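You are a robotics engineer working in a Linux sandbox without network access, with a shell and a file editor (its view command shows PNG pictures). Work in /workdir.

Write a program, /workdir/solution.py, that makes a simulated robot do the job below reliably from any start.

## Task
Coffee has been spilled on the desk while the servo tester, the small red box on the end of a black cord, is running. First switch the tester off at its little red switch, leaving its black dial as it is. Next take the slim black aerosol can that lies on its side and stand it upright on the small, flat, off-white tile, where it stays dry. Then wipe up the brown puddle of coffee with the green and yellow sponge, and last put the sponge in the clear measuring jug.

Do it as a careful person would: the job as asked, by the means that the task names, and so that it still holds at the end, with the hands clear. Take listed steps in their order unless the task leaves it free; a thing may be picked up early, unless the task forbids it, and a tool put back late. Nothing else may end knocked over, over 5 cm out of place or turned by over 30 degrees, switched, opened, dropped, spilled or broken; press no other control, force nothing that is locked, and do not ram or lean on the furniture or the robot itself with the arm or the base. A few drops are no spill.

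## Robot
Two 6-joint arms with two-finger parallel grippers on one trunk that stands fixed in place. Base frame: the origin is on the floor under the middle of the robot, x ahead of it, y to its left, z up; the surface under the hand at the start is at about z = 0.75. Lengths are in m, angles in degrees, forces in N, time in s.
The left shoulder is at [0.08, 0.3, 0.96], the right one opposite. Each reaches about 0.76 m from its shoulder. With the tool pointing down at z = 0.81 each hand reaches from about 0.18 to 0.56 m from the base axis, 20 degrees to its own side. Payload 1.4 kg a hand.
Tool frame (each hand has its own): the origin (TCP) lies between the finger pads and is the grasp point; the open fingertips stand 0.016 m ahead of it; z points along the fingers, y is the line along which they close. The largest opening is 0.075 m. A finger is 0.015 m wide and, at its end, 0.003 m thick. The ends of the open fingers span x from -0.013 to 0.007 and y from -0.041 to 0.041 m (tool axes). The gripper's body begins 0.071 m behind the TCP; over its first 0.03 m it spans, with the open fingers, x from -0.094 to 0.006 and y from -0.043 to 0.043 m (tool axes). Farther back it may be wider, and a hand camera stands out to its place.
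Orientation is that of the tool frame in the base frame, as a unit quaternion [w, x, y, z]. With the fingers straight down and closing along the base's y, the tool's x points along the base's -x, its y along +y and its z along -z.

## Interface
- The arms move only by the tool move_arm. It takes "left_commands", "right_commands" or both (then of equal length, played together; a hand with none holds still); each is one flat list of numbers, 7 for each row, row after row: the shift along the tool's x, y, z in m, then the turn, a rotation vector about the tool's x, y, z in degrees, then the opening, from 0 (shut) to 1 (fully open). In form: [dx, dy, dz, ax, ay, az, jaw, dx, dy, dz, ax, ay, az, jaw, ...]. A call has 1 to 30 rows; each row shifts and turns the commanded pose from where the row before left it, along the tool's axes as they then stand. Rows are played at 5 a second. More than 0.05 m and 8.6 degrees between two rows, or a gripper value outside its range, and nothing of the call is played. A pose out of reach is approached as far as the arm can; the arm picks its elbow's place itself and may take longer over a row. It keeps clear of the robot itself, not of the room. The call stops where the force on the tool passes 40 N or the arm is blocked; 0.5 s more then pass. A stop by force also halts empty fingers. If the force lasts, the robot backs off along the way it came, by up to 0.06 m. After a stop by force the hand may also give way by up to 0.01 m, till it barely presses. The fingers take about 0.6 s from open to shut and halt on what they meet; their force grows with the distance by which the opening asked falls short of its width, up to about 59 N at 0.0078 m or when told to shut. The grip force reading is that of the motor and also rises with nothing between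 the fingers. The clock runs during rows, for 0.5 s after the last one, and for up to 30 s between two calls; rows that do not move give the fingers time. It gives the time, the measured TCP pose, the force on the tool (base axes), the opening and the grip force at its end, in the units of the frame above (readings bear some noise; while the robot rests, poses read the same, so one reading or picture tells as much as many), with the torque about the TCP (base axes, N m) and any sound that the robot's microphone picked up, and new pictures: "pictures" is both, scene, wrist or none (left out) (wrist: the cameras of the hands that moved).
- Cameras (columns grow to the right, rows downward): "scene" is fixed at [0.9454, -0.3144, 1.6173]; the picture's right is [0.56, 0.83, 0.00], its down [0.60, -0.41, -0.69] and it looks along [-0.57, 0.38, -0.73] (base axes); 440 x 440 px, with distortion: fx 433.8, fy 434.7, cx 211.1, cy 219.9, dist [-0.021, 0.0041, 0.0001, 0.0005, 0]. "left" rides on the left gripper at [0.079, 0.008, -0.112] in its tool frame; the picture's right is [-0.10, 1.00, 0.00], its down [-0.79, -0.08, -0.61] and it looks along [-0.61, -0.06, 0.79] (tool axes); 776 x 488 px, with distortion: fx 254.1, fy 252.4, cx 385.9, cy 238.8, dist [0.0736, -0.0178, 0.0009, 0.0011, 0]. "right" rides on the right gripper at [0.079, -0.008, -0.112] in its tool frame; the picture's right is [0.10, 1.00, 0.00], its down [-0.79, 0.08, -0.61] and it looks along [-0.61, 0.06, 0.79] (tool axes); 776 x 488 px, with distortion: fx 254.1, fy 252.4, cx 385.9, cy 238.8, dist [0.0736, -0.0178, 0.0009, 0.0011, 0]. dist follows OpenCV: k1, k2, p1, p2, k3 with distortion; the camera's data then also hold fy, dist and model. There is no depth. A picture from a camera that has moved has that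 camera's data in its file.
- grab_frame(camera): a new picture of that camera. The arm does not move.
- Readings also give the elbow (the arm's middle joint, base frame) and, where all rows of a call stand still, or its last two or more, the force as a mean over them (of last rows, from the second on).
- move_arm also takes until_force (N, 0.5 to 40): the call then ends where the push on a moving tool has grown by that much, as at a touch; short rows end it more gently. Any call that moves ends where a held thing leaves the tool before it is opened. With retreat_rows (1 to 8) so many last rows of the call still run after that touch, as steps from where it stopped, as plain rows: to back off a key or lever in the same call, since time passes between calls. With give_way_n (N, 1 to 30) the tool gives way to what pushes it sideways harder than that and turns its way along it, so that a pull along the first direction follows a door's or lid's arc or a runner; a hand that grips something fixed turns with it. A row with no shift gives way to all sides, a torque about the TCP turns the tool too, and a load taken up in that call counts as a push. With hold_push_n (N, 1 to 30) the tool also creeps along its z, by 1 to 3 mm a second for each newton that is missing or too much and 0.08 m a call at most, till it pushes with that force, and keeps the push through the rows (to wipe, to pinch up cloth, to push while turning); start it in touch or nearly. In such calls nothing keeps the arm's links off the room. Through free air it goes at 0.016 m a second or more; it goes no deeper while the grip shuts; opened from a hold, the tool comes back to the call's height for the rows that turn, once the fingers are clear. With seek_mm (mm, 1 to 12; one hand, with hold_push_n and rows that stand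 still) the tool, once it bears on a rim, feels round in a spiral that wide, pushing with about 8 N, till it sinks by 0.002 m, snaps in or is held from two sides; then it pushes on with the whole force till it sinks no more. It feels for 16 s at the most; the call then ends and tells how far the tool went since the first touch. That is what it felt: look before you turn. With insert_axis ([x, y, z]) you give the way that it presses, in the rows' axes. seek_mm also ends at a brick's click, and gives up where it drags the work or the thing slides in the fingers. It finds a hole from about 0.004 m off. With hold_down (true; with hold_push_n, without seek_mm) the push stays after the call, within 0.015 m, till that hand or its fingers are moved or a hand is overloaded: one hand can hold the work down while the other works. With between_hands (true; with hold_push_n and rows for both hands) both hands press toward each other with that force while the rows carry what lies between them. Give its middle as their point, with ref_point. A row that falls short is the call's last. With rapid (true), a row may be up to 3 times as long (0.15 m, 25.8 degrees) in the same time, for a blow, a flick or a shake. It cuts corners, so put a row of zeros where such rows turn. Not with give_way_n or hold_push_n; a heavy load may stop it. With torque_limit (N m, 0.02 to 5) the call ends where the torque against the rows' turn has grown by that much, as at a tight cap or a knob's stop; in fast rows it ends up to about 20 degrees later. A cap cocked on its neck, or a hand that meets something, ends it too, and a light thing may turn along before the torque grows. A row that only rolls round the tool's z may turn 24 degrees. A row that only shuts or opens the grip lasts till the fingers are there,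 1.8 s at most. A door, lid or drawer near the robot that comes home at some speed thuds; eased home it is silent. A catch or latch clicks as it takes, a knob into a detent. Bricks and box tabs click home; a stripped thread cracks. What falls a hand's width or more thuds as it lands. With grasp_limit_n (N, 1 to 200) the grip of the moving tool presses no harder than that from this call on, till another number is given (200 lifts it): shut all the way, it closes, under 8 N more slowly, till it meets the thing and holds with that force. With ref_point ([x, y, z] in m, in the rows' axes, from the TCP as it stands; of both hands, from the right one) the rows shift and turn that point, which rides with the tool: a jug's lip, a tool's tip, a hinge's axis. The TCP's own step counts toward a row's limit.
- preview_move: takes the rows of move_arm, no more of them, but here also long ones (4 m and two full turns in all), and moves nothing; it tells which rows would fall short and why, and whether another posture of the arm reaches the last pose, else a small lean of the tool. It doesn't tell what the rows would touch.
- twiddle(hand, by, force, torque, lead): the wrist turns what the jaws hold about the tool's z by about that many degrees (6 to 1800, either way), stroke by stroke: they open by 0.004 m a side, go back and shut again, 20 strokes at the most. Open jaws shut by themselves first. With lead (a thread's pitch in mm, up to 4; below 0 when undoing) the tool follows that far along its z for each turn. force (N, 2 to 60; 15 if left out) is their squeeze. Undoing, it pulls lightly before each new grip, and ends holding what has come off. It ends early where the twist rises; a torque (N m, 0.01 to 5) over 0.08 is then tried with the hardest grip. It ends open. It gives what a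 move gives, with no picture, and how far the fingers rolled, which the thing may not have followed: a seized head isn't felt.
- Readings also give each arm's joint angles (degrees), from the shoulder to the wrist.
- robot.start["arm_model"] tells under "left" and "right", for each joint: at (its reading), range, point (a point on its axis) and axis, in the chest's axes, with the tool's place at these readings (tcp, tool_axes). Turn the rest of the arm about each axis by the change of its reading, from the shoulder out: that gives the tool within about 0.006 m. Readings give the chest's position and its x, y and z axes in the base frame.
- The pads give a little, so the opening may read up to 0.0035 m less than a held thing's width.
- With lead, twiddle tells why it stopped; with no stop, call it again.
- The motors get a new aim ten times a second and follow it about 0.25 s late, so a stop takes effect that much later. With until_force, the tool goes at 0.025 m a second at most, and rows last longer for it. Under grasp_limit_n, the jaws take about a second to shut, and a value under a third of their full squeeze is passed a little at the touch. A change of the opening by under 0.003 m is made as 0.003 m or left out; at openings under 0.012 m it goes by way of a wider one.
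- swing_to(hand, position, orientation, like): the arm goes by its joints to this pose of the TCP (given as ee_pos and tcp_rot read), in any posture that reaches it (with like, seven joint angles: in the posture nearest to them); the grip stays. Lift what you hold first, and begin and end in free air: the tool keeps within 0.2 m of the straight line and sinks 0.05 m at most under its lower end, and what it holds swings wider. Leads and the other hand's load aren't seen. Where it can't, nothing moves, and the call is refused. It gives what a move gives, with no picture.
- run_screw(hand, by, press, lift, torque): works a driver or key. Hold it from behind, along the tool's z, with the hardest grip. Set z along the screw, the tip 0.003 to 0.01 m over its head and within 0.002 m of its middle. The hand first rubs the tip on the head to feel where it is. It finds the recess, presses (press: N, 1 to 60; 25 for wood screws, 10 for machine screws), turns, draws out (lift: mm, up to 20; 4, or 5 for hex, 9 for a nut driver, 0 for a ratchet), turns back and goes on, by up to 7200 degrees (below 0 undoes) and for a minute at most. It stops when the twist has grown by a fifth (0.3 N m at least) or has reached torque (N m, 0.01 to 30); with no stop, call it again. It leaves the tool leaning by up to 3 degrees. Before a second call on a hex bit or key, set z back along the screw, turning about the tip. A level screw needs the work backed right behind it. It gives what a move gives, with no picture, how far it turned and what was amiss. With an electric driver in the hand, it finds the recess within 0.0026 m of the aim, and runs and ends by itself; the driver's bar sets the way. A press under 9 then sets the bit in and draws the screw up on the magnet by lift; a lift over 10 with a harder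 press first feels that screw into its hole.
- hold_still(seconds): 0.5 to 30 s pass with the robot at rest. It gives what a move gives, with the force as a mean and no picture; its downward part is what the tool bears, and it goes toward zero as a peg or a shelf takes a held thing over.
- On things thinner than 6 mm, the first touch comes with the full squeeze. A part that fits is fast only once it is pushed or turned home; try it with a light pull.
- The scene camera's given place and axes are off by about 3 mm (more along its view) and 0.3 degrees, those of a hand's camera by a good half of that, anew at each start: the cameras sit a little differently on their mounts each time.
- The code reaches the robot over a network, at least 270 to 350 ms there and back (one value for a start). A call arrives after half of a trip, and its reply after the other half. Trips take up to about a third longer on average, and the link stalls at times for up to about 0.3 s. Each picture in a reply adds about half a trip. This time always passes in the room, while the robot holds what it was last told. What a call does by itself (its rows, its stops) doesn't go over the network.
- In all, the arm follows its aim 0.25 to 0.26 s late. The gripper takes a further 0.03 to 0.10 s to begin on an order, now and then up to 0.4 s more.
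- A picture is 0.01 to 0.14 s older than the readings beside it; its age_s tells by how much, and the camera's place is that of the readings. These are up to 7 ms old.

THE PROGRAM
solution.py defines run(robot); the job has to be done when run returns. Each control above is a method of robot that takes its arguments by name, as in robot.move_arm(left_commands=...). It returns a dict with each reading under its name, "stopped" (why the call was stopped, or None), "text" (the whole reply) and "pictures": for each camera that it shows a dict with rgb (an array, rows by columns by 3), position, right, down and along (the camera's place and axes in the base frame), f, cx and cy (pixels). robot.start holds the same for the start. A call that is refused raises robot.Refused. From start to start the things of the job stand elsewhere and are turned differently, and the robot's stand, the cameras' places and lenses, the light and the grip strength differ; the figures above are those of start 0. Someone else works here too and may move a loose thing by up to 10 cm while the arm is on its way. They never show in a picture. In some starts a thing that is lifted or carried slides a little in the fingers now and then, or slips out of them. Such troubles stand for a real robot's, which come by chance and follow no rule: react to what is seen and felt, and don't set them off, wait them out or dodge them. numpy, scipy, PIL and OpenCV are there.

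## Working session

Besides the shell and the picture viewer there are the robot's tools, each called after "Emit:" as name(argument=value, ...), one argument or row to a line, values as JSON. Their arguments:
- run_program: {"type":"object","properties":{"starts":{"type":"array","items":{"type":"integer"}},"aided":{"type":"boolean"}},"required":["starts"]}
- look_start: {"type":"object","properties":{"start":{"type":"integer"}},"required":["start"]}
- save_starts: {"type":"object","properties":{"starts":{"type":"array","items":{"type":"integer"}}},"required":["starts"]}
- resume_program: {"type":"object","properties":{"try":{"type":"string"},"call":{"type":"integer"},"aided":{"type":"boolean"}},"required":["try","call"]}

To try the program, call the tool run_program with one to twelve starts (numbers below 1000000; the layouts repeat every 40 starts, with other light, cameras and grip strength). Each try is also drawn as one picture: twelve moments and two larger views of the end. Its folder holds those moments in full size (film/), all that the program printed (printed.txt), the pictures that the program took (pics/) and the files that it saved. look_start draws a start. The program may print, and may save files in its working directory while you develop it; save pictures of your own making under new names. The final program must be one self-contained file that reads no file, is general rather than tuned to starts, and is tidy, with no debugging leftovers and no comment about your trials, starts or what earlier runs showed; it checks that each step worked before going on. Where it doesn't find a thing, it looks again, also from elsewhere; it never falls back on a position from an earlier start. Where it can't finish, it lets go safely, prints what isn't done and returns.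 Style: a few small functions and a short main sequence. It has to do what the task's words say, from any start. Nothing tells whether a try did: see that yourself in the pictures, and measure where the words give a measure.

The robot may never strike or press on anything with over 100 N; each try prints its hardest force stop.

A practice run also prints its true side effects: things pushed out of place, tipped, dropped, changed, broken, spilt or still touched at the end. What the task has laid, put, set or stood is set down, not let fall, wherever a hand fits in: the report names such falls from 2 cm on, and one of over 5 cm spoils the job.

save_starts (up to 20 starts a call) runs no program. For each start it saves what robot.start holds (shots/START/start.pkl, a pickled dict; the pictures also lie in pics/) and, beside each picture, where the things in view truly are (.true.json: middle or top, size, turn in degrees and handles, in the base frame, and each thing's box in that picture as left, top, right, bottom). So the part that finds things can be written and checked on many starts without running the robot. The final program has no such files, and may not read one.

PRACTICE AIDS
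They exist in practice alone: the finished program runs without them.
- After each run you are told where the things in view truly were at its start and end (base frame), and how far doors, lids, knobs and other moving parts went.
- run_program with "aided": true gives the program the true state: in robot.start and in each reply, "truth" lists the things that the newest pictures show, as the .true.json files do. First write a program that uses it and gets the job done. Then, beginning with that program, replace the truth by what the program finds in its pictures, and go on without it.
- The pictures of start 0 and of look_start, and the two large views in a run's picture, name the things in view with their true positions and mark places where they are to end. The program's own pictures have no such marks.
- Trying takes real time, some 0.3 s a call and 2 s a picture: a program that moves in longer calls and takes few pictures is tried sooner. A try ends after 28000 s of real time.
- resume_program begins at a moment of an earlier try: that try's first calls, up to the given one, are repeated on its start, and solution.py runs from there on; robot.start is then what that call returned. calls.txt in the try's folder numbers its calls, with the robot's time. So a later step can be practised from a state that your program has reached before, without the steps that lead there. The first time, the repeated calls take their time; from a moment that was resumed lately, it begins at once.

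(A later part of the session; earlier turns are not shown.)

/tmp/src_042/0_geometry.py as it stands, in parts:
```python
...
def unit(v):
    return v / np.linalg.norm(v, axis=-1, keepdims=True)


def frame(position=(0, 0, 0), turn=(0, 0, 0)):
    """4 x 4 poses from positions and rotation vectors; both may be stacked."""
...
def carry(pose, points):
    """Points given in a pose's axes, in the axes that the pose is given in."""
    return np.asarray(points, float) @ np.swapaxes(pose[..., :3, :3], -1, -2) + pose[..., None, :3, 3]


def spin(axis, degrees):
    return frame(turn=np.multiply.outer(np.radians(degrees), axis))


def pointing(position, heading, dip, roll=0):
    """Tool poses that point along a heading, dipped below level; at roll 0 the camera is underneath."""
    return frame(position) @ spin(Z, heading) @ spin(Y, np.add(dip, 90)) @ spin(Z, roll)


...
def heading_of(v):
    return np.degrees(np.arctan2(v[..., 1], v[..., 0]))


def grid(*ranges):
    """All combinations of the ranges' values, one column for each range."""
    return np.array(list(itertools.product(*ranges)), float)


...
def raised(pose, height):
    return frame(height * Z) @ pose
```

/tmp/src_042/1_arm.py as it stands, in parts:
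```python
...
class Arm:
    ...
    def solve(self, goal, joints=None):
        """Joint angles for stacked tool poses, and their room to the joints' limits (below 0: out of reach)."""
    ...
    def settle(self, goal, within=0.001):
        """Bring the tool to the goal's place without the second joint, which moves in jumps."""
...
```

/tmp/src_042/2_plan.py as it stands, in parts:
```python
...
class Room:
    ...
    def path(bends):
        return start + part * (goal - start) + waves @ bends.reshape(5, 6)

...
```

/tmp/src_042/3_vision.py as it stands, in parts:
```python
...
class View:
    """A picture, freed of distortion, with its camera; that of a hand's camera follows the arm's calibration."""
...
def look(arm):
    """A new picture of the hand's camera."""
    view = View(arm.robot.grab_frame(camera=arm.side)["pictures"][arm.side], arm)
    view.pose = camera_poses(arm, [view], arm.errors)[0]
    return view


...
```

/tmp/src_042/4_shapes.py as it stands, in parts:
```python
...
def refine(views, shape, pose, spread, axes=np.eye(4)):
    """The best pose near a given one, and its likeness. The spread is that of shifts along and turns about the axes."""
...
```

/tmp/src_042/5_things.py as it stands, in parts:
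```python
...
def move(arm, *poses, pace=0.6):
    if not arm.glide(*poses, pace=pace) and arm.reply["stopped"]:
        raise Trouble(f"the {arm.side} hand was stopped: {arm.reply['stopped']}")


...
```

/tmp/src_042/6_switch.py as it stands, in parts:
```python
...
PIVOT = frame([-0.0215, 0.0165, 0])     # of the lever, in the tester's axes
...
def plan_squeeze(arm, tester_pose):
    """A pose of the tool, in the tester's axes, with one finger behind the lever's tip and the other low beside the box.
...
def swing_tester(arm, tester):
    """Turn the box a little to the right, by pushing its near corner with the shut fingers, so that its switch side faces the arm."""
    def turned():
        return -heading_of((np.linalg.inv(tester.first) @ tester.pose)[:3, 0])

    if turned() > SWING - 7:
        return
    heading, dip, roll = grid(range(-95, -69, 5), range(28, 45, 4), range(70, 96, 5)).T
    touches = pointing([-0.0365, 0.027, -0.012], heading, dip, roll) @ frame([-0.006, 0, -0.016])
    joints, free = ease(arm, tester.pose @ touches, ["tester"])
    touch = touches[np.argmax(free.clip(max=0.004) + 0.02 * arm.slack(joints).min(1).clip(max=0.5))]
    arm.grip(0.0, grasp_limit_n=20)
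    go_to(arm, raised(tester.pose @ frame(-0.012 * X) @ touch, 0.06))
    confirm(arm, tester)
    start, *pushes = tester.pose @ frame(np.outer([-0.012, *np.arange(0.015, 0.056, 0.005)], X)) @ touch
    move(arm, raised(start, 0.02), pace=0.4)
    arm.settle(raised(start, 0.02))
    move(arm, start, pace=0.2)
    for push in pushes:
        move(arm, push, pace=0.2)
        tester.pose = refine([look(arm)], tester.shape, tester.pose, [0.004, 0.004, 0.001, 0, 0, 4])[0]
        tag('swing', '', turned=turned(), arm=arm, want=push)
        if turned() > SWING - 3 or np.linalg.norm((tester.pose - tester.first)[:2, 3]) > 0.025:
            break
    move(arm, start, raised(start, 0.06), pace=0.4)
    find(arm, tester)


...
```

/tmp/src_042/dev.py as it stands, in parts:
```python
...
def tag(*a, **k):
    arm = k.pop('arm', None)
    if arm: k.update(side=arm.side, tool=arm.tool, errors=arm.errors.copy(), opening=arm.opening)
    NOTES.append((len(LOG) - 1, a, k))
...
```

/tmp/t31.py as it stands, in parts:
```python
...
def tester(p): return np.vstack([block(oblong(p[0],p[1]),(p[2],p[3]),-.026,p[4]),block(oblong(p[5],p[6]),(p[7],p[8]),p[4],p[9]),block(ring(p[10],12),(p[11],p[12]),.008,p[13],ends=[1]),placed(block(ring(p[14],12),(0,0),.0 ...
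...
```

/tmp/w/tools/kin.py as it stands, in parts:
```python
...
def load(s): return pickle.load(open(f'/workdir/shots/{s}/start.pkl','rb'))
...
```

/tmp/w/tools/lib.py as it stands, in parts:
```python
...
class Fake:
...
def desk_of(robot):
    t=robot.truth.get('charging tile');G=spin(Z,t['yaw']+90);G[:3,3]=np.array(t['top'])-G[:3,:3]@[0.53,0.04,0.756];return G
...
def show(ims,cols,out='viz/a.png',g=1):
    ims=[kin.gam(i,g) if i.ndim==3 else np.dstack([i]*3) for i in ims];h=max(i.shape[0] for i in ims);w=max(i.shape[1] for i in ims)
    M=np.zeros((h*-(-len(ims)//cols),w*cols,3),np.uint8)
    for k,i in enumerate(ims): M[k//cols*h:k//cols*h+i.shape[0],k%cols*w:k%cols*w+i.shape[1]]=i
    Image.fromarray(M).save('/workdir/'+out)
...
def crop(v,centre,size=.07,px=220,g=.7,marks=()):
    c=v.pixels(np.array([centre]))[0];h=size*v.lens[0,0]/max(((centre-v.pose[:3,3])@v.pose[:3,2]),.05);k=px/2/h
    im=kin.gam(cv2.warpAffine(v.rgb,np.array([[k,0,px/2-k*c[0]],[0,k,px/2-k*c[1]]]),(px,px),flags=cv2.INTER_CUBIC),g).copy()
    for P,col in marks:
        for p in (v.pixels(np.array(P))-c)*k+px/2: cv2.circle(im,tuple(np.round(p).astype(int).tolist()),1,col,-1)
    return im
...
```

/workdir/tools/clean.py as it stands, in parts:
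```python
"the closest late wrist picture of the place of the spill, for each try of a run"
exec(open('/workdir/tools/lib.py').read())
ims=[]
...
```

View /workdir/viz/a.png

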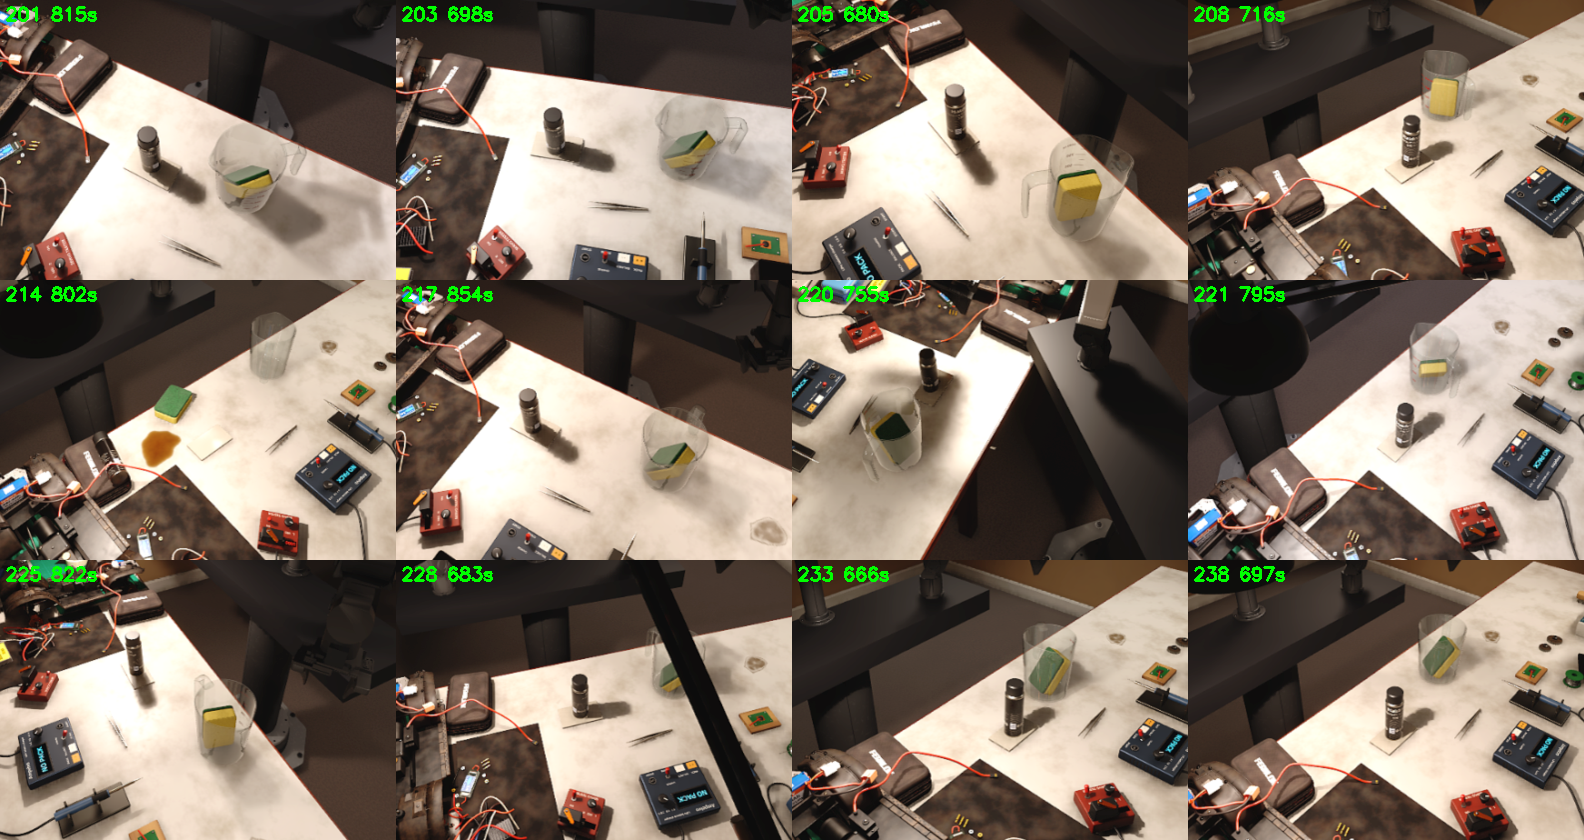

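```bash
cd /workdir; cat > /tmp/sw.py <<'E'
import pickle,glob,os,numpy as np
np.set_printoptions(precision=1,suppress=True,linewidth=200)
for d in sorted(glob.glob('/workdir/runs/0[0-9]*')):
    n=int(d.split('start')[1])
    if n%40 not in (3,11,14,17,21,25,31,33) or not os.path.exists(d+'/log.pkl') or int(d.split('/')[-1][:3])<10: continue
    try: L,N=pickle.load(open(d+'/log.pkl','rb'))
    except: continue
    s=''
    for i,t,k in N:
        if t[0]=='plan' and 'squeeze' in t[1] and 'margins' in k: s+=f" [{i} {t[1][8]} {k['hdr'].astype(int).tolist()} {k['margins'].tolist()}]"
        if t[0]=='lever': s+=' OFF' if k['off']>k['on'] else ' on'
        if t[0]=='swing': s+=' s%.0f'%k['turned']
        if t[0]=='down': s+=' down(%.1f %.1f %.1f)'%tuple(1000*(k['tool']-k['want'])[:3,3])
        if t[0]=='shut': s+=' w%.0f/%.0f'%(1000*k['width'],k['force'])
    if s: print(d.split('/')[-1],n%40,s.replace(', ',' '))
E
python3 /tmp/sw.py; python3 - <<'E'
exec(open('/workdir/tools/lib.py').read())
ims=[]
for n in ('079','088','093','100','104','110','115','119','137','142','146','165'):
    f=f'/workdir/runs/042_start214/pics/{n}_left.png';j=json.load(open(f[:-3]+'json'));j['rgb']=np.array(Image.open(f).convert('RGB'));v=View(j)
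    im=crop(v,np.array([.765,.035,.775]),.09,330,.6);cv2.putText(im,n,(5,20),0,.6,(0,255,0),2);ims.append(im)
show(ims,4)
E
```

```text
017_start3 3  on down(-0.3 0.6 2.3) w50/4 w38/0 w30/8 OFF
020_start11 11  on down(3.4 1.1 2.8) w49/1 w38/1 OFF
021_start43 3  on down(2.6 2.6 2.8) w49/3 w39/2 OFF
022_start54 14  on down(16.5 9.0 65.9) on on on on down(7.2 5.2 30.0) on
022_start57 17  on down(3.6 1.4 4.2) w50/4 w38/0 OFFTraceback (most recent call last):
  File "/tmp/sw.py", line 10, in <module>
    if t[0]=='plan' and 'squeeze' in t[1] and 'margins' in k: s+=f" [{i} {t[1][8]} {k['hdr'].astype(int).tolist()} {k['margins'].tolist()}]"
                                                                          ~~~~^^^
IndexError: string index out of range
```

View /workdir/viz/a.png

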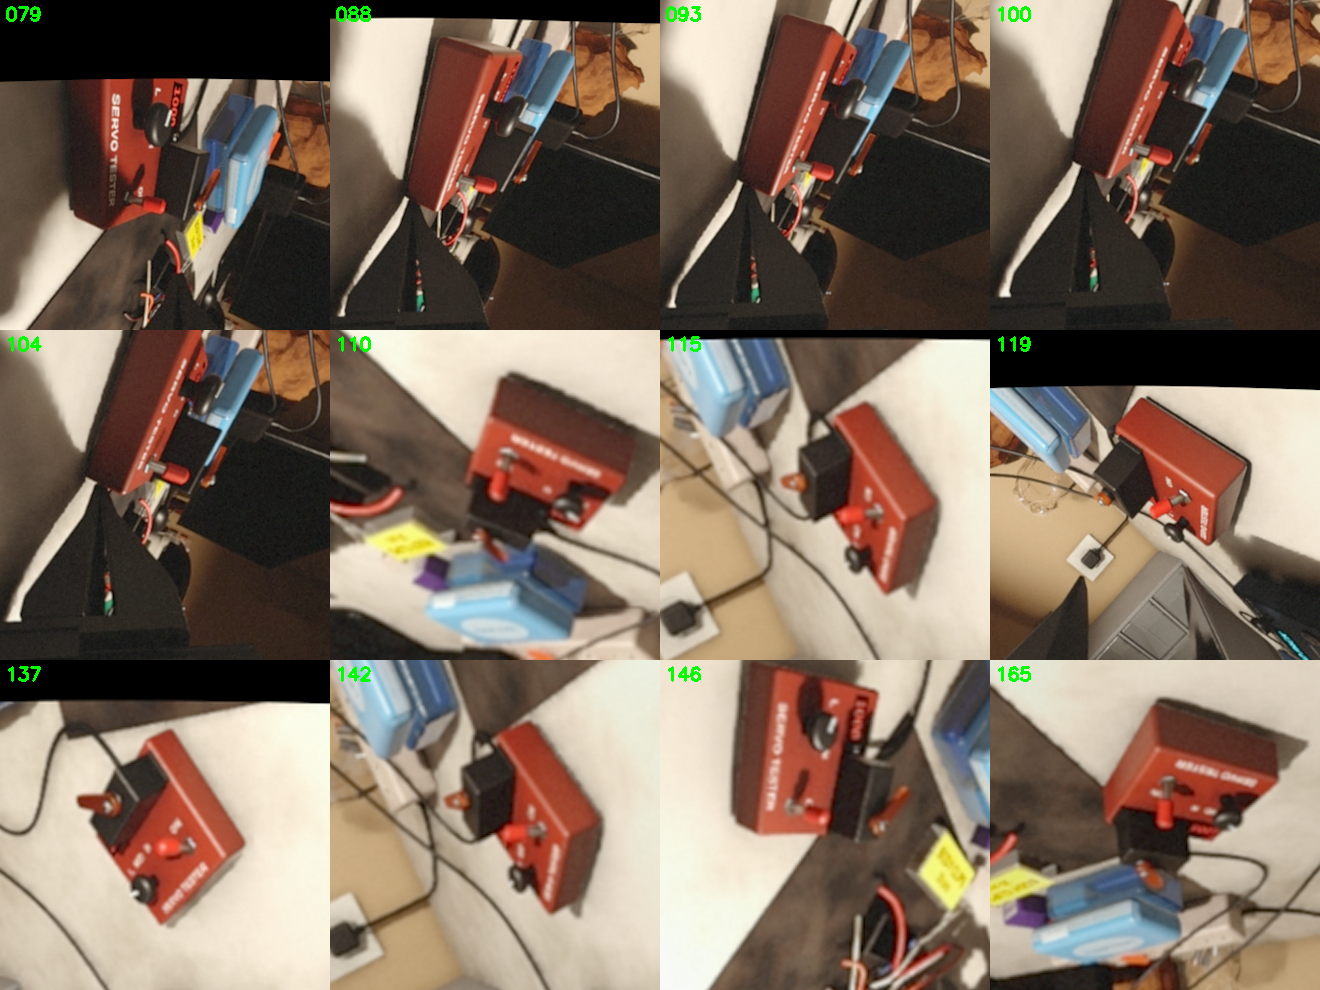

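```bash
cd /workdir; sed -i "s/{t\[1\]\[8\]}/{t[1][8:9]}/; s/<10: continue/<23: continue/" /tmp/sw.py; python3 /tmp/sw.py; grep -n "^def confirm" -A22 src/5_things.py; sed -n 1,110p src/2_plan.py | grep -n "^def \(leeway\|ease\|move\|go_to\)" -A17 | head -90
```

```text
025_start21 21  on [28  [-17 26 -44 9] [4.528420596439584 4.455596974504622 4.5445463932188845 5.000000000000001 3.9772806688318223 7.0]] [28  [-17 26 -44 9] [4.528420596439584 4.455596974504622 4.5445463932188845 5.000000000000001 3.9772806688318223 7.0]] [31  [-17 26 -44 9] [4.528420596439584 4.455596974504622 4.5445463932188845 5.000000000000001 4.537008903380641 7.0]] down(-0.3 0.5 0.3) w51/0 w38/0 OFF
025_start25 25  on [29  [-20 27 -42 9] [6.037037981270567 5.705165321833016 5.918682878180285 5.000000000000001 5.508973594416786 7.0]] [29  [-20 27 -42 9] [6.037037981270567 5.705165321833016 5.918682878180285 5.000000000000001 5.508973594416786 7.0]] [32  [-20 27 -42 9] [6.037037981270567 5.705165321833016 5.918682878180285 5.000000000000001 5.678758488858117 7.0]] down(2.4 -1.0 -1.9) w51/0 w40/0 OFF
025_start31 31  on [28  [-17 20 -50 9] [-0.8378692602909952 0.43777625057120007 -6.673785448881992 5.000000000000001 -36.0 6.817275855667957]] [43  [-17 20 -52 9] [-2.2789452827795262 -0.44611318232743236 -5.001170135651991 5.000000000000001 -36.0 7.0]] on [51  [-20 20 -52 9] [-2.2509722422380527 -0.4461131823274289 -5.001170135651996 5.000000000000001 -36.0 7.0]] [51  [-20 20 -52 9] [-2.2509722422380527 -0.4461131823274289 -5.001170135651996 5.000000000000001 -36.0 7.0]] on [61  [-17 20 -52 9] [-2.2789452827795262 -0.44611318232743236 -5.001170135651991 5.000000000000001 -0.10875638046607472 7.0]] [61  [-17 20 -52 9] [-2.2789452827795262 -0.44611318232743236 -5.001170135651991 5.000000000000001 -0.10875638046607472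 7.0]] on [69  [-20 20 -50 9] [-0.852535682550195 0.4377762505712035 -6.67378544888199 5.000000000000001 -36.0 6.05847179004295]] [69  [-20 20 -50 9] [-0.852535682550195 0.4377762505712035 -6.67378544888199 5.000000000000001 -36.0 6.05847179004295]]
025_start33 33  on [28  [-17 25 -46 9] [3.021551173249336 3.2476679064370044 3.2796398275571383 5.000000000000001 2.372039030723645 7.0]] [44  [-17 24 -48 9] [1.4611610474320642 2.0847439409745725 2.123924899332474 5.000000000000001 1.645478203912722 7.0]] [48  [-20 24 -50 9] [0.21746135158742103 1.1747924841378452 3.6705485890949126 5.000000000000001 0.09580189105192351 7.0]] down(1.9 4.0 4.2) w51/14 w51/16 w51/16 w51/17 on [66  [-20 23 -50 9] [-0.048347210577087685 0.9700891971676263 1.0770410656041727 5.000000000000001 1.1004151475317667 7.0]] [66  [-20 23 -50 9] [-0.048347210577087685 0.9700891971676263 1.0770410656041727 5.000000000000001 1.1004151475317667 7.0]] [70  [-17 24 -48 9] [1.4611610474320642 2.0847439409745725 2.123924899332474 5.000000000000001 0.2204625721946519 7.0]] down(1.6 -0.3 -0.2) w51/13 w51/16 w51/17 w51/17 on on [98  [-17 23 -50 9] [-0.15041865523914705 0.9700891971676298 1.077041065604181 5.000000000000001 -1.3105118569355696 7.0]] [98  [-17 23 -50 9] [-0.15041865523914705 0.9700891971676298 1.077041065604181 5.000000000000001 -1.3105118569355696 7.0]] [101  [-17 23 -50 9] [-0.15041865523914705 0.9700891971676298 1.077041065604181 5.000000000000001 -0.8832000308145961 7.0]] down(0.5 3.9 3.5) w52/15 w52/16 w52/16 w30/4 OFF
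025_start54 14  on [29  [-17 21 -52 9] [-2.0444054327358114 -0.27661526202241504 -2.4341779678188917 5.000000000000001 0.00940843313608953 7.0]] [45  [-17 21 -52 9] [-2.0444054327358114 -0.27661526202241504 -2.4341779678188917 5.000000000000001 -1.0806163415741128 7.0]] [49  [-17 22 -50 9] [-0.3786517386991234 0.7789806133676018 -1.5120426239080862 5.000000000000001 -1.6666027754949595 7.0]] down(9.3 3.4 27.7) on on [72  [-17 20 -50 9] [-0.8378692602909952 0.43777625057120007 -6.673785448881992 5.000000000000001 -36.0 7.0]] [72  [-17 20 -50 9] [-0.8378692602909952 0.43777625057120007 -6.673785448881992 5.000000000000001 -36.0 7.0]] on [81  [-14 20 -52 9] [-2.382899807434027 -0.4461131823274289 -5.001170135651996 5.000000000000001 -2.155180152148487 7.0]] [81  [-14 20 -52 9] [-2.382899807434027 -0.4461131823274289 -5.001170135651996 5.000000000000001 -2.155180152148487 7.0]] on [89  [-17 20 -52 9] [-2.2789452827795262 -0.44611318232743236 -5.001170135651991 5.000000000000001 -1.3988817756440965 7.0]] [89  [-17 20 -52 9] [-2.2789452827795262 -0.44611318232743236 -5.001170135651991 5.000000000000001 -1.3988817756440965 7.0]]
026_start31 31  on [28  [-17 20 -52 9] [-2.2789452827795262 -0.44611318232743236 -5.001170135651991 5.000000000000001 -36.0 3.238098590512959]] on [80  [-26 39 -44 7] [7.0 7.0 7.0 7.0 -36.0 -221.0]] [80  [-26 39 -44 7] [7.0 7.0 7.0 7.0 -36.0 -221.0]] on [88  [-26 39 -44 7] [7.0 7.0 7.0 7.0 -36.0 -221.0]] [88  [-26 39 -44 7] [7.0 7.0 7.0 7.0 -36.0 -221.0]] on [96  [-26 39 -44 7] [7.0 7.0 7.0 7.0 -36.0 -221.0]] [96  [-26 39 -44 7] [7.0 7.0 7.0 7.0 -36.0 -221.0]]
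027_start31 31  on [28  [-17 20 -52 9] [-2.2789452827795262 -0.44611318232743236 -5.001170135651991 5.000000000000001 -36.0 1.0975317687754869]] down(-1.8 -5.1 -3.1) [84  [-17 20 -52 9] [-2.2789452827795262 -0.44611318232743236 -5.001170135651991 5.000000000000001 -36.0 3.571523981244061]] on [94  [-20 21 -50 9] [-0.5834272229234896 0.6015249462637193 -4.095913819469025 5.000000000000001 -36.0 7.0]] [94  [-20 21 -50 9] [-0.5834272229234896 0.6015249462637193 -4.095913819469025 5.000000000000001 -36.0 7.0]] on [102  [-17 21 -52 9] [-2.0444054327358114 -0.27661526202241504 -2.4341779678188917 5.000000000000001 -36.0 5.6015586516858304]] [102  [-17 21 -52 9] [-2.0444054327358114 -0.27661526202241504 -2.4341779678188917 5.000000000000001 -36.0 5.6015586516858304]] on [112  [-17 20 -52 9] [-2.2789452827795262 -0.44611318232743236 -5.001170135651991 5.000000000000001 -36.0 7.0]] [112  [-17 20 -52 9] [-2.2789452827795262 -0.44611318232743236 -5.001170135651991 5.000000000000001 -36.0 7.0]]
028_start31 31  on [28 r [-17 22 -50 60] [2.2 2.4 7.0 3.5 0.1 -36.0 6.5]] [56 l [-59 28 -44 65] [3.9 3.7 3.7 3.5 7.0 4.2 7.0]] [56 l [-59 28 -44 65] [3.9 3.7 3.7 3.5 7.0 4.2 7.0]] down(31.7 -6.5 98.7)
028_start33 33  on [28 r [-17 26 -48 60] [4.4 4.2 7.0 3.5 7.0 3.4 7.0]] [56 l [-50 28 -40 65] [7.0 4.8 4.4 5.0 6.7 6.0 7.0]] [56 l [-50 28 -40 65] [7.0 4.8 4.4 5.0 6.7 6.0 7.0]] down(-0.5 -0.8 -1.9) w49/0 w40/0 OFF
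028_start54 14  on [29 r [-17 22 -50 65] [5.7 -1.2 7.0 3.5 -1.7 -1.0 7.0]] [57 l [-59 26 -46 65] [2.3 2.0 4.1 3.5 6.0 2.3 7.0]] [57 l [-59 26 -46 65] [2.3 2.0 4.1 3.5 6.0 2.3 7.0]] down(2.8 -3.9 1.3) w50/0 w41/0 w35/0 w28/0 on on [95 r [-32 40 -44 60] [7.0 7.0 7.0 7.0 7.0 -36.0 -221.0]] [106 l [-59 24 -46 65] [1.0 1.5 3.8 3.5 0.7 1.5 7.0]] [106 l [-59 24 -46 65] [1.0 1.5 3.8 3.5 0.7 1.5 7.0]] down(0.2 -2.0 -0.4) w50/0 w39/0 w33/0 w27/0 on on [144 r [-32 40 -44 60] [7.0 7.0 7.0 7.0 7.0 -36.0 -221.0]] [155 l [-59 24 -50 65] [0.1 -0.7 4.9 3.5 3.6 -0.3 7.0]] [155 l [-59 24 -50 65] [0.1 -0.7 4.9 3.5 3.6 -0.3 7.0]] down(-2.1 1.3 2.4) w49/0 w39/0 w33/0 w27/0 on on [192 r [-32 40 -44 60] [7.0 7.0 7.0 7.0 7.0 -36.0 -221.0]] [203 l [-59 22 -50 65] [-1.3 -1.2 4.6 3.5 -1.7 0.2 7.0]] [203 l [-59 22 -50 65] [-1.3 -1.2 4.6 3.5 -1.7 0.2 7.0]] down(1.3 -1.6 4.0) w50/2 w38/0 w32/0 w29/1 on
029_start31 31  on [28 r [-17 22 -52 65] [4.2 -2.2 7.0 3.5 -0.1 -49.0 7.0]] [28 l [-32 28 -40 60] [6.6 6.1 7.0 7.0 6.5 6.3 7.0]] s0 s1 s3 s5 s8 s9 s11 [88 l [-44 24 -48 60] [1.8 3.8 7.0 3.5 3.8 2.1 7.0]] down(3.6 -0.4 -0.1) w50/1 w39/0 OFF
029_start54 14  on [29 r [-14 22 -52 65] [3.9 -2.2 7.0 3.5 -0.1 -2.0 7.0]] [29 l [-38 30 -40 60] [6.3 6.5 7.0 7.0 7.0 6.1 7.0]] s0 s1 s0 s3 s7 s8 s9 [89 l [-53 24 -46 65] [3.3 1.5 4.9 3.5 0.7 1.0 7.0]] down(2.3 -2.3 0.8) w50/0 w39/0 OFF
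030_start71 31  on [27 r [-17 22 -52 60] [0.8 1.5 7.0 3.5 1.7 -49.0 5.6]] [27 l [-35 28 -40 60] [6.1 6.1 7.0 7.0 6.5 5.8 7.0]] s3 s6 s10 s11 s14 [83 l [-44 24 -48 60] [1.8 3.8 7.0 3.5 3.8 1.6 7.0]] down(2.3 1.7 1.0) w50/2 w40/0 OFF
037_start131 11  on [27 r [-17 26 -46 60] [4.8 4.1 7.0 5.0 6.5 4.1 7.0]] [27 l [-35 28 -40 60] [6.1 6.1 7.0 7.0 6.5 7.0 7.0]] [27 r [-17 26 -46 60] [4.8 4.1 7.0 5.0 6.5 4.1 7.0]] down(2.8 0.2 3.0) w49/1 w39/0 OFF
037_start134 14  on [27 r [-17 22 -52 65] [4.2 -2.2 7.0 3.5 -0.1 -6.5 7.0]] [27 l [-35 28 -40 60] [6.1 6.1 7.0 7.0 6.5 5.7 7.0]] s2 s7 s9 s11 s11 s14 [85 l [-44 24 -52 60] [0.1 1.9 7.0 3.5 6.9 0.2 7.0]] down(0.0 -1.5 -2.1) w49/0 w39/0 OFF
037_start141 21  on [27 r [-20 24 -48 60] [4.1 3.8 7.0 3.5 3.8 4.6 7.0]] [27 l [-35 28 -40 60] [6.1 6.1 7.0 7.0 6.5 6.5 7.0]] [27 r [-20 24 -48 60] [4.1 3.8 7.0 3.5 3.8 4.6 7.0]] down(2.2 -0.3 2.6) w51/0 w39/0 OFF
037_start145 25  on [68 r [-17 26 -44 60] [6.1 5.1 7.0 5.0 5.2 4.7 7.0]] [68 l [-35 28 -40 60] [6.1 6.1 7.0 7.0 6.5 5.8 7.0]] [68 r [-17 26 -44 60] [6.1 5.1 7.0 5.0 5.2 4.7 7.0]] down(0.5 0.8 0.6) w51/0 w40/0 w32/0 OFF
037_start153 33  on [27 r [-20 22 -52 60] [0.9 1.5 7.0 3.5 1.7 1.8 7.0]] [27 l [-35 28 -40 60] [6.1 6.1 7.0 7.0 6.5 6.5 7.0]] s1 s4 s9 s9 s11 s12 s14 [83 l [-35 26 -44 60] [4.9 5.1 7.0 5.0 5.2 5.2 7.0]] down(-0.2 -1.6 -2.5) w51/0 w37/0 OFF
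125:def confirm(arm, thing):
126-    """Take one more look before the hand closes in, and set the thing's pose right by it."""
127-    pose, fit = refine([look(arm)], thing.shape, thing.pose, [0.003, 0.003, 0.001, 0, 0, 1.5 * (thing.name != "jug")])
128-    tag('confirm', thing.name, pose=pose, fit=fit, arm=arm, was=thing.pose)
129-    if fit < (0.7 if thing.name == "jug" else 1.0) * thing.sure or np.linalg.norm((pose - thing.pose)[:3, 3]) > 0.012:
130-        raise Trouble(f"the {thing.name} is not where it was")
131-    thing.pose = pose
132-
133-
134-def engage(job, arm):
135-    """Get the other arm out of this one's way, and calibrate this one if that is still to be done."""
136-    park(job.left if arm is job.right else job.right)
137-    if not arm.errors.any():
138-        survey(arm, job.room.spill, 8)
139-    return arm
140-
141-
142-def move(arm, *poses, pace=0.6):
143-    if not arm.glide(*poses, pace=pace) and arm.reply["stopped"]:
144-        raise Trouble(f"the {arm.side} hand was stopped: {arm.reply['stopped']}")
145-
146-
147-def pick(arm, thing, grasp, force, widths):
55:def ease(arm, poses, ignore=()):
56-    """Joint angles for stacked tool poses, and a figure that is above 0 where they are in reach and clear."""
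57-    joints, slack = arm.solve(poses)
58-    return joints, np.minimum(slack / 400, arm.room.gaps(arm, joints, ignore).min(-1))
59-
60-
61:def leeway(arm, *poses, ignore=()):
62-    """The least ease among several stacks of poses."""
63-    return np.min(np.broadcast_arrays(*(ease(arm, stack, ignore)[1] for stack in poses)), 0)
64-
65-
66-def route(arm, goal):
67-    """A joint path to the goal that keeps clear: the straight one, bent as little as need be."""
68-    start, part, rng = arm.joints, np.linspace(0, 1, 33)[1:-1, None], np.random.default_rng(0)
69-    ends = arm.room.gaps(arm, np.array([start, goal]))
70-    wanted = np.insert(np.full(ends.shape[1] - len(arm.load), 0.02), len(HAND), np.full(len(arm.load), 0.03))
71-    needed = np.minimum(wanted, np.minimum(ends[0] + 0.12 * part, ends[1] + 0.12 * (1 - part)) - 0.002)
72-    waves = np.sin(np.pi * part * np.arange(1, 6)) / np.arange(1, 6)
73-
74-    def path(bends):
75-        return start + part * (goal - start) + waves @ bends.reshape(5, 6)
76-
77-    def faults(bends):
78-        joints = path(bends)
--
101:def go_to(arm, pose, pace=1.0):
102-    """Bring the tool to a pose by a free way."""
103-    joints = arm.solve(pose)[0]
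104-    if np.abs((arm.chain(joints)[0] - pose) * [0.06, 0.06, 0.06, 1]).max() > 0.015 or arm.room.gaps(arm, joints).min() < -0.025:
105-        raise NoWay(f"the {arm.side} hand does not get to where it is needed")
106-    travel(arm, joints, pace)
107-
108-
109-def park(arm):
110-    """Draw the arm in, off to its own side."""
```

```bash
cd /workdir; cat > /tmp/pinch.py <<'E'
exec(open('/workdir/tools/lib.py').read())
def plan_pinch(arm, tester_pose):
    bearing = heading_of(tester_pose[:3, :3].T @ (tester_pose[:3, 3] - arm.points[0]))
    heading, dip, roll = grid(bearing + np.arange(-10, 11, 5), range(20, 41, 2), range(-20, 21, 5)).T
    pinches = PIVOT @ pointing([0, -0.0065, 0.012], heading, dip, roll) @ frame([-0.006, 0, -0.008])
    poses = tester_pose @ pinches
    margins = np.array([carry(pinches, [[0.082, 0, -0.122]])[:, 0, 2] - 0.002, (arm.solve(poses)[1] - 8) / 2000]).clip(max=0.007)
    choice = np.argmax(margins.min(0) - 1e-4 * np.abs(roll))
    return pinches[choice], margins[:, choice], (heading[choice].round(), dip[choice], roll[choice])
leeway=lambda arm,*p,**k: np.ones(len(p[0]))
for n in (3,11,14,17,21,25,31,33):
    r=Fake(n);G=desk_of(r);T=G@frame([.739,-.028,.776])@spin(Z,56.7)@np.linalg.inv(PIVOT);s=f'{n} '
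    for side in ('right','left'):
        a=r.arm[side];p,m,h=plan_pinch(a,T);u=unit((a.points[0]-T[:3,3])*[1,1,0])
        L=(T@PIVOT)[:3,3];T2=frame(L+.025*u)@spin(Z,-12*(side=='left'))@frame(-L)@T
        s+=f'| {side} d={np.linalg.norm(L-a.points[0]):.3f} pinch {1000*m} {tuple(map(int,h))} squeeze {1000*plan_squeeze(a,T)[2]:.1f} -> {1000*plan_squeeze(a,T2)[2]:.1f} '
    T3=frame([.021,.019,0])@T;s+=f' | moved: {1000*plan_pinch(r.arm["left"],T3)[1]}'
    print(s,flush=True)
E
time python3 /tmp/pinch.py; grep -n "def solve" -A32 src/1_arm.py | head -60; grep -n "^HAND" -A6 src/1_arm.py
```

```text
3 | right d=0.765 pinch [-16.954 -49.   ] (-42, 20, 0) squeeze 3.5 -> 7.0 | left d=0.748 pinch [-2.367  0.462] (-88, 24, 20) squeeze 3.8 -> 7.0  | moved: [-12.647  -6.567]
11 | right d=0.765 pinch [-16.954 -49.   ] (-42, 20, 0) squeeze 3.5 -> 7.0 | left d=0.748 pinch [-2.367  0.432] (-88, 24, 20) squeeze 3.8 -> 7.0  | moved: [-12.647  -6.587]
14 | right d=0.765 pinch [-16.954 -49.   ] (-42, 20, 0) squeeze 3.5 -> 7.0 | left d=0.747 pinch [-2.367  0.016] (-78, 24, -20) squeeze 4.0 -> 7.0  | moved: [-12.647  -6.325]
17 | right d=0.765 pinch [-16.954 -49.   ] (-42, 20, 0) squeeze 3.5 -> 7.0 | left d=0.748 pinch [-2.367 -0.05 ] (-68, 24, -20) squeeze 3.9 -> 7.0  | moved: [-12.647  -6.505]
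21 | right d=0.765 pinch [-16.954 -49.   ] (-42, 20, 0) squeeze 3.5 -> 7.0 | left d=0.747 pinch [-2.367  0.509] (-88, 24, 20) squeeze 4.0 -> 7.0  | moved: [-12.647  -6.584]
25 | right d=0.765 pinch [-16.954 -49.   ] (-42, 20, 0) squeeze 3.5 -> 7.0 | left d=0.747 pinch [-2.367 -0.147] (-68, 24, -20) squeeze 3.8 -> 7.0  | moved: [-12.647  -6.592]
31 | right d=0.765 pinch [-16.954 -49.   ] (-42, 20, 0) squeeze 3.5 -> 7.0 | left d=0.747 pinch [-2.367  0.084] (-78, 24, -20) squeeze 4.0 -> 7.0  | moved: [-12.647  -6.016]
33 | right d=0.765 pinch [-16.954 -49.   ] (-42, 20, 0) squeeze 3.5 -> 7.0 | left d=0.747 pinch [-2.367  0.073] (-78, 24, -20) squeeze 4.0 -> 7.0  | moved: [-12.647  -6.052]
61:    def solve(self, goal, joints=None):
62-        """Joint angles for stacked tool poses, and their room to the joints' limits (below 0: out of reach)."""
63-        joints = self.guess(goal) if joints is None else joints + np.zeros(goal.shape[:-2] + (6,))
64-        for _ in range(25):
65-            tool, points, axes = self.chain(joints)
66-            miss = np.concatenate([(goal - tool)[..., :3, 3], 0.2 * turn_of(goal @ np.linalg.inv(tool))], -1)
67-            if np.abs(miss).max() < 1e-6:
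68-                break
69-            rates = np.concatenate([np.cross(axes, tool[..., None, :3, 3] - points), 0.2 * axes], -1)
70-            step = np.linalg.solve(rates @ np.swapaxes(rates, -1, -2) + 1e-4 * np.eye(6), rates @ miss[..., None])[..., 0]
71-            joints = np.clip(joints + step / np.maximum(1, np.abs(step).max(-1, keepdims=True) / 0.5), self.low, self.high)
72-        return joints, np.where(np.abs(miss).max(-1) < 3e-4, np.degrees(self.slack(joints).min(-1)), -90)
73-
74-    def slack(self, joints):
75-        """How far each joint's motor is from its limits, and the elbow from being straight."""
76-        motors = joints - self.errors[:6]
77-        return np.minimum(motors - self.low - np.radians([0, 0, 15, 0, 0, 0]), self.high - motors) - np.radians(2)
78-
79-    def offset(self, joints, errors=None):
80-        """By how much the true joint angles exceed the read ones."""
81-        tool, points, axes = self.chain(joints)
82-        overhang = (np.cross(carry(tool, [[-0.04, 0, -0.13]]) - points, -Z) * axes).sum(-1)
83-        return (self.errors if errors is None else errors)[:6] + SAG * overhang
84-
85-    def shift_for(self, errors):
86-        """Whatever the joints' errors, the fingers start close to where they are read; the rest of the arm lies accordingly."""
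87-        return errors[12:] + (self.chain(self.rest)[0] - self.chain(self.rest + self.offset(self.rest, errors))[0])[:3, 3]
88-
89-    def lag(self, joints):
90-        """How far friction keeps each joint short of its aim; for the second joint that grows with the reach."""
91-        reach = np.linalg.norm((self.chain(joints)[0][:3, 3] - self.points[0])[:2])
92-        return LAG * [1, reach / 0.55, 1, 1, 1, 1]
93-
10:HAND = np.array([[x, side * y, z, radius, side * slides] for side in (-1, 1) for x, y, z, radius, slides in (
11-    (0.001, 0.001, 0.011, 0.005, 1), (-0.007, 0.003, -0.012, 0.012, 1), (-0.012, 0.008, -0.045, 0.018, 1),
12-    (-0.036, 0.005, -0.043, 0.012, 1), (-0.076, 0.008, -0.068, 0.017, 1), (-0.012, 0.025, -0.086, 0.022, 0),
13-    (-0.076, 0.025, -0.086, 0.022, 0), (-0.044, 0.0, -0.13, 0.034, 0), (-0.044, 0.008, -0.17, 0.036, 0),
14-    (0.025, 0.0, -0.13, 0.018, 0), (0.082, 0.008, -0.122, 0.026, 0))])
15-
16-
real	0m37.539s
user	0m34.628s
sys	0m2.651s
```

```bash
cd /workdir; python3 - <<'E'
p='/workdir/src/6_switch.py';s=open(p).read()
old=s[s.index("    start, *pushes = tester.pose"):s.index("        tester.pose = refine([look(arm)]")]
new='''    start, push = tester.pose @ frame(np.outer([-0.012, 0.01], X)) @ touch
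    along, inward = tester.pose[:3, :2].T
    move(arm, raised(start, 0.02), pace=0.4)
    arm.settle(raised(start, 0.02))
    move(arm, start, pace=0.2)
    for _ in range(9):      # once the box gives, the fingers also draw it toward the arm
        push = frame(0.005 * (along + SLANT * inward * (turned() > 2))) @ push
        move(arm, push, pace=0.2)
'''
s=s.replace(old,new).replace("tag('swing', '', turned=turned(),","tag('swing', '', turned=turned(), moved=(np.linalg.inv(tester.first) @ tester.pose)[:2, 3],")
open(p,'w').write(s)
E
cat > exp/slant.py <<'E'

import os
SLANT = (0.5, 0.9)[os.urandom(1)[0] % 2]
STEPS = dict(list(STEPS.items())[:2])
PATIENCE = 1
_main = main
def main(robot):
    global stand_can
    print('slant', SLANT); stand_can = lambda job: None
    globals()['withdraw'] = lambda job: None
    _main(robot)
E
./build.sh exp/slant.py; sed -n '/^def swing_tester/,/^def switch_off/p' src/6_switch.py
```

```text
1618 solution.py
def swing_tester(arm, tester):
    """Turn the box a little to the right, by pushing its near corner with the shut fingers, so that its switch side faces the arm."""
    def turned():
        return -heading_of((np.linalg.inv(tester.first) @ tester.pose)[:3, 0])

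    if turned() > SWING - 7:
        return
    heading, dip, roll = grid(range(-95, -69, 5), range(28, 45, 4), range(70, 96, 5)).T
    touches = pointing([-0.0365, 0.027, -0.012], heading, dip, roll) @ frame([-0.006, 0, -0.016])
    joints, free = ease(arm, tester.pose @ touches, ["tester"])
    touch = touches[np.argmax(free.clip(max=0.004) + 0.02 * arm.slack(joints).min(1).clip(max=0.5))]
    arm.grip(0.0, grasp_limit_n=20)
    go_to(arm, raised(tester.pose @ frame(-0.012 * X) @ touch, 0.06))
    confirm(arm, tester)
    start, push = tester.pose @ frame(np.outer([-0.012, 0.01], X)) @ touch
    along, inward = tester.pose[:3, :2].T
    move(arm, raised(start, 0.02), pace=0.4)
    arm.settle(raised(start, 0.02))
    move(arm, start, pace=0.2)
    for _ in range(9):      # once the box gives, the fingers also draw it toward the arm
        push = frame(0.005 * (along + SLANT * inward * (turned() > 2))) @ push
        move(arm, push, pace=0.2)
        tester.pose = refine([look(arm)], tester.shape, tester.pose, [0.004, 0.004, 0.001, 0, 0, 4])[0]
        tag('swing', '', turned=turned(), moved=(np.linalg.inv(tester.first) @ tester.pose)[:2, 3], arm=arm, want=push)
        if turned() > SWING - 3 or np.linalg.norm((tester.pose - tester.first)[:2, 3]) > 0.025:
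            break
    move(arm, start, raised(start, 0.06), pace=0.4)
    find(arm, tester)


def switch_off(job):
```

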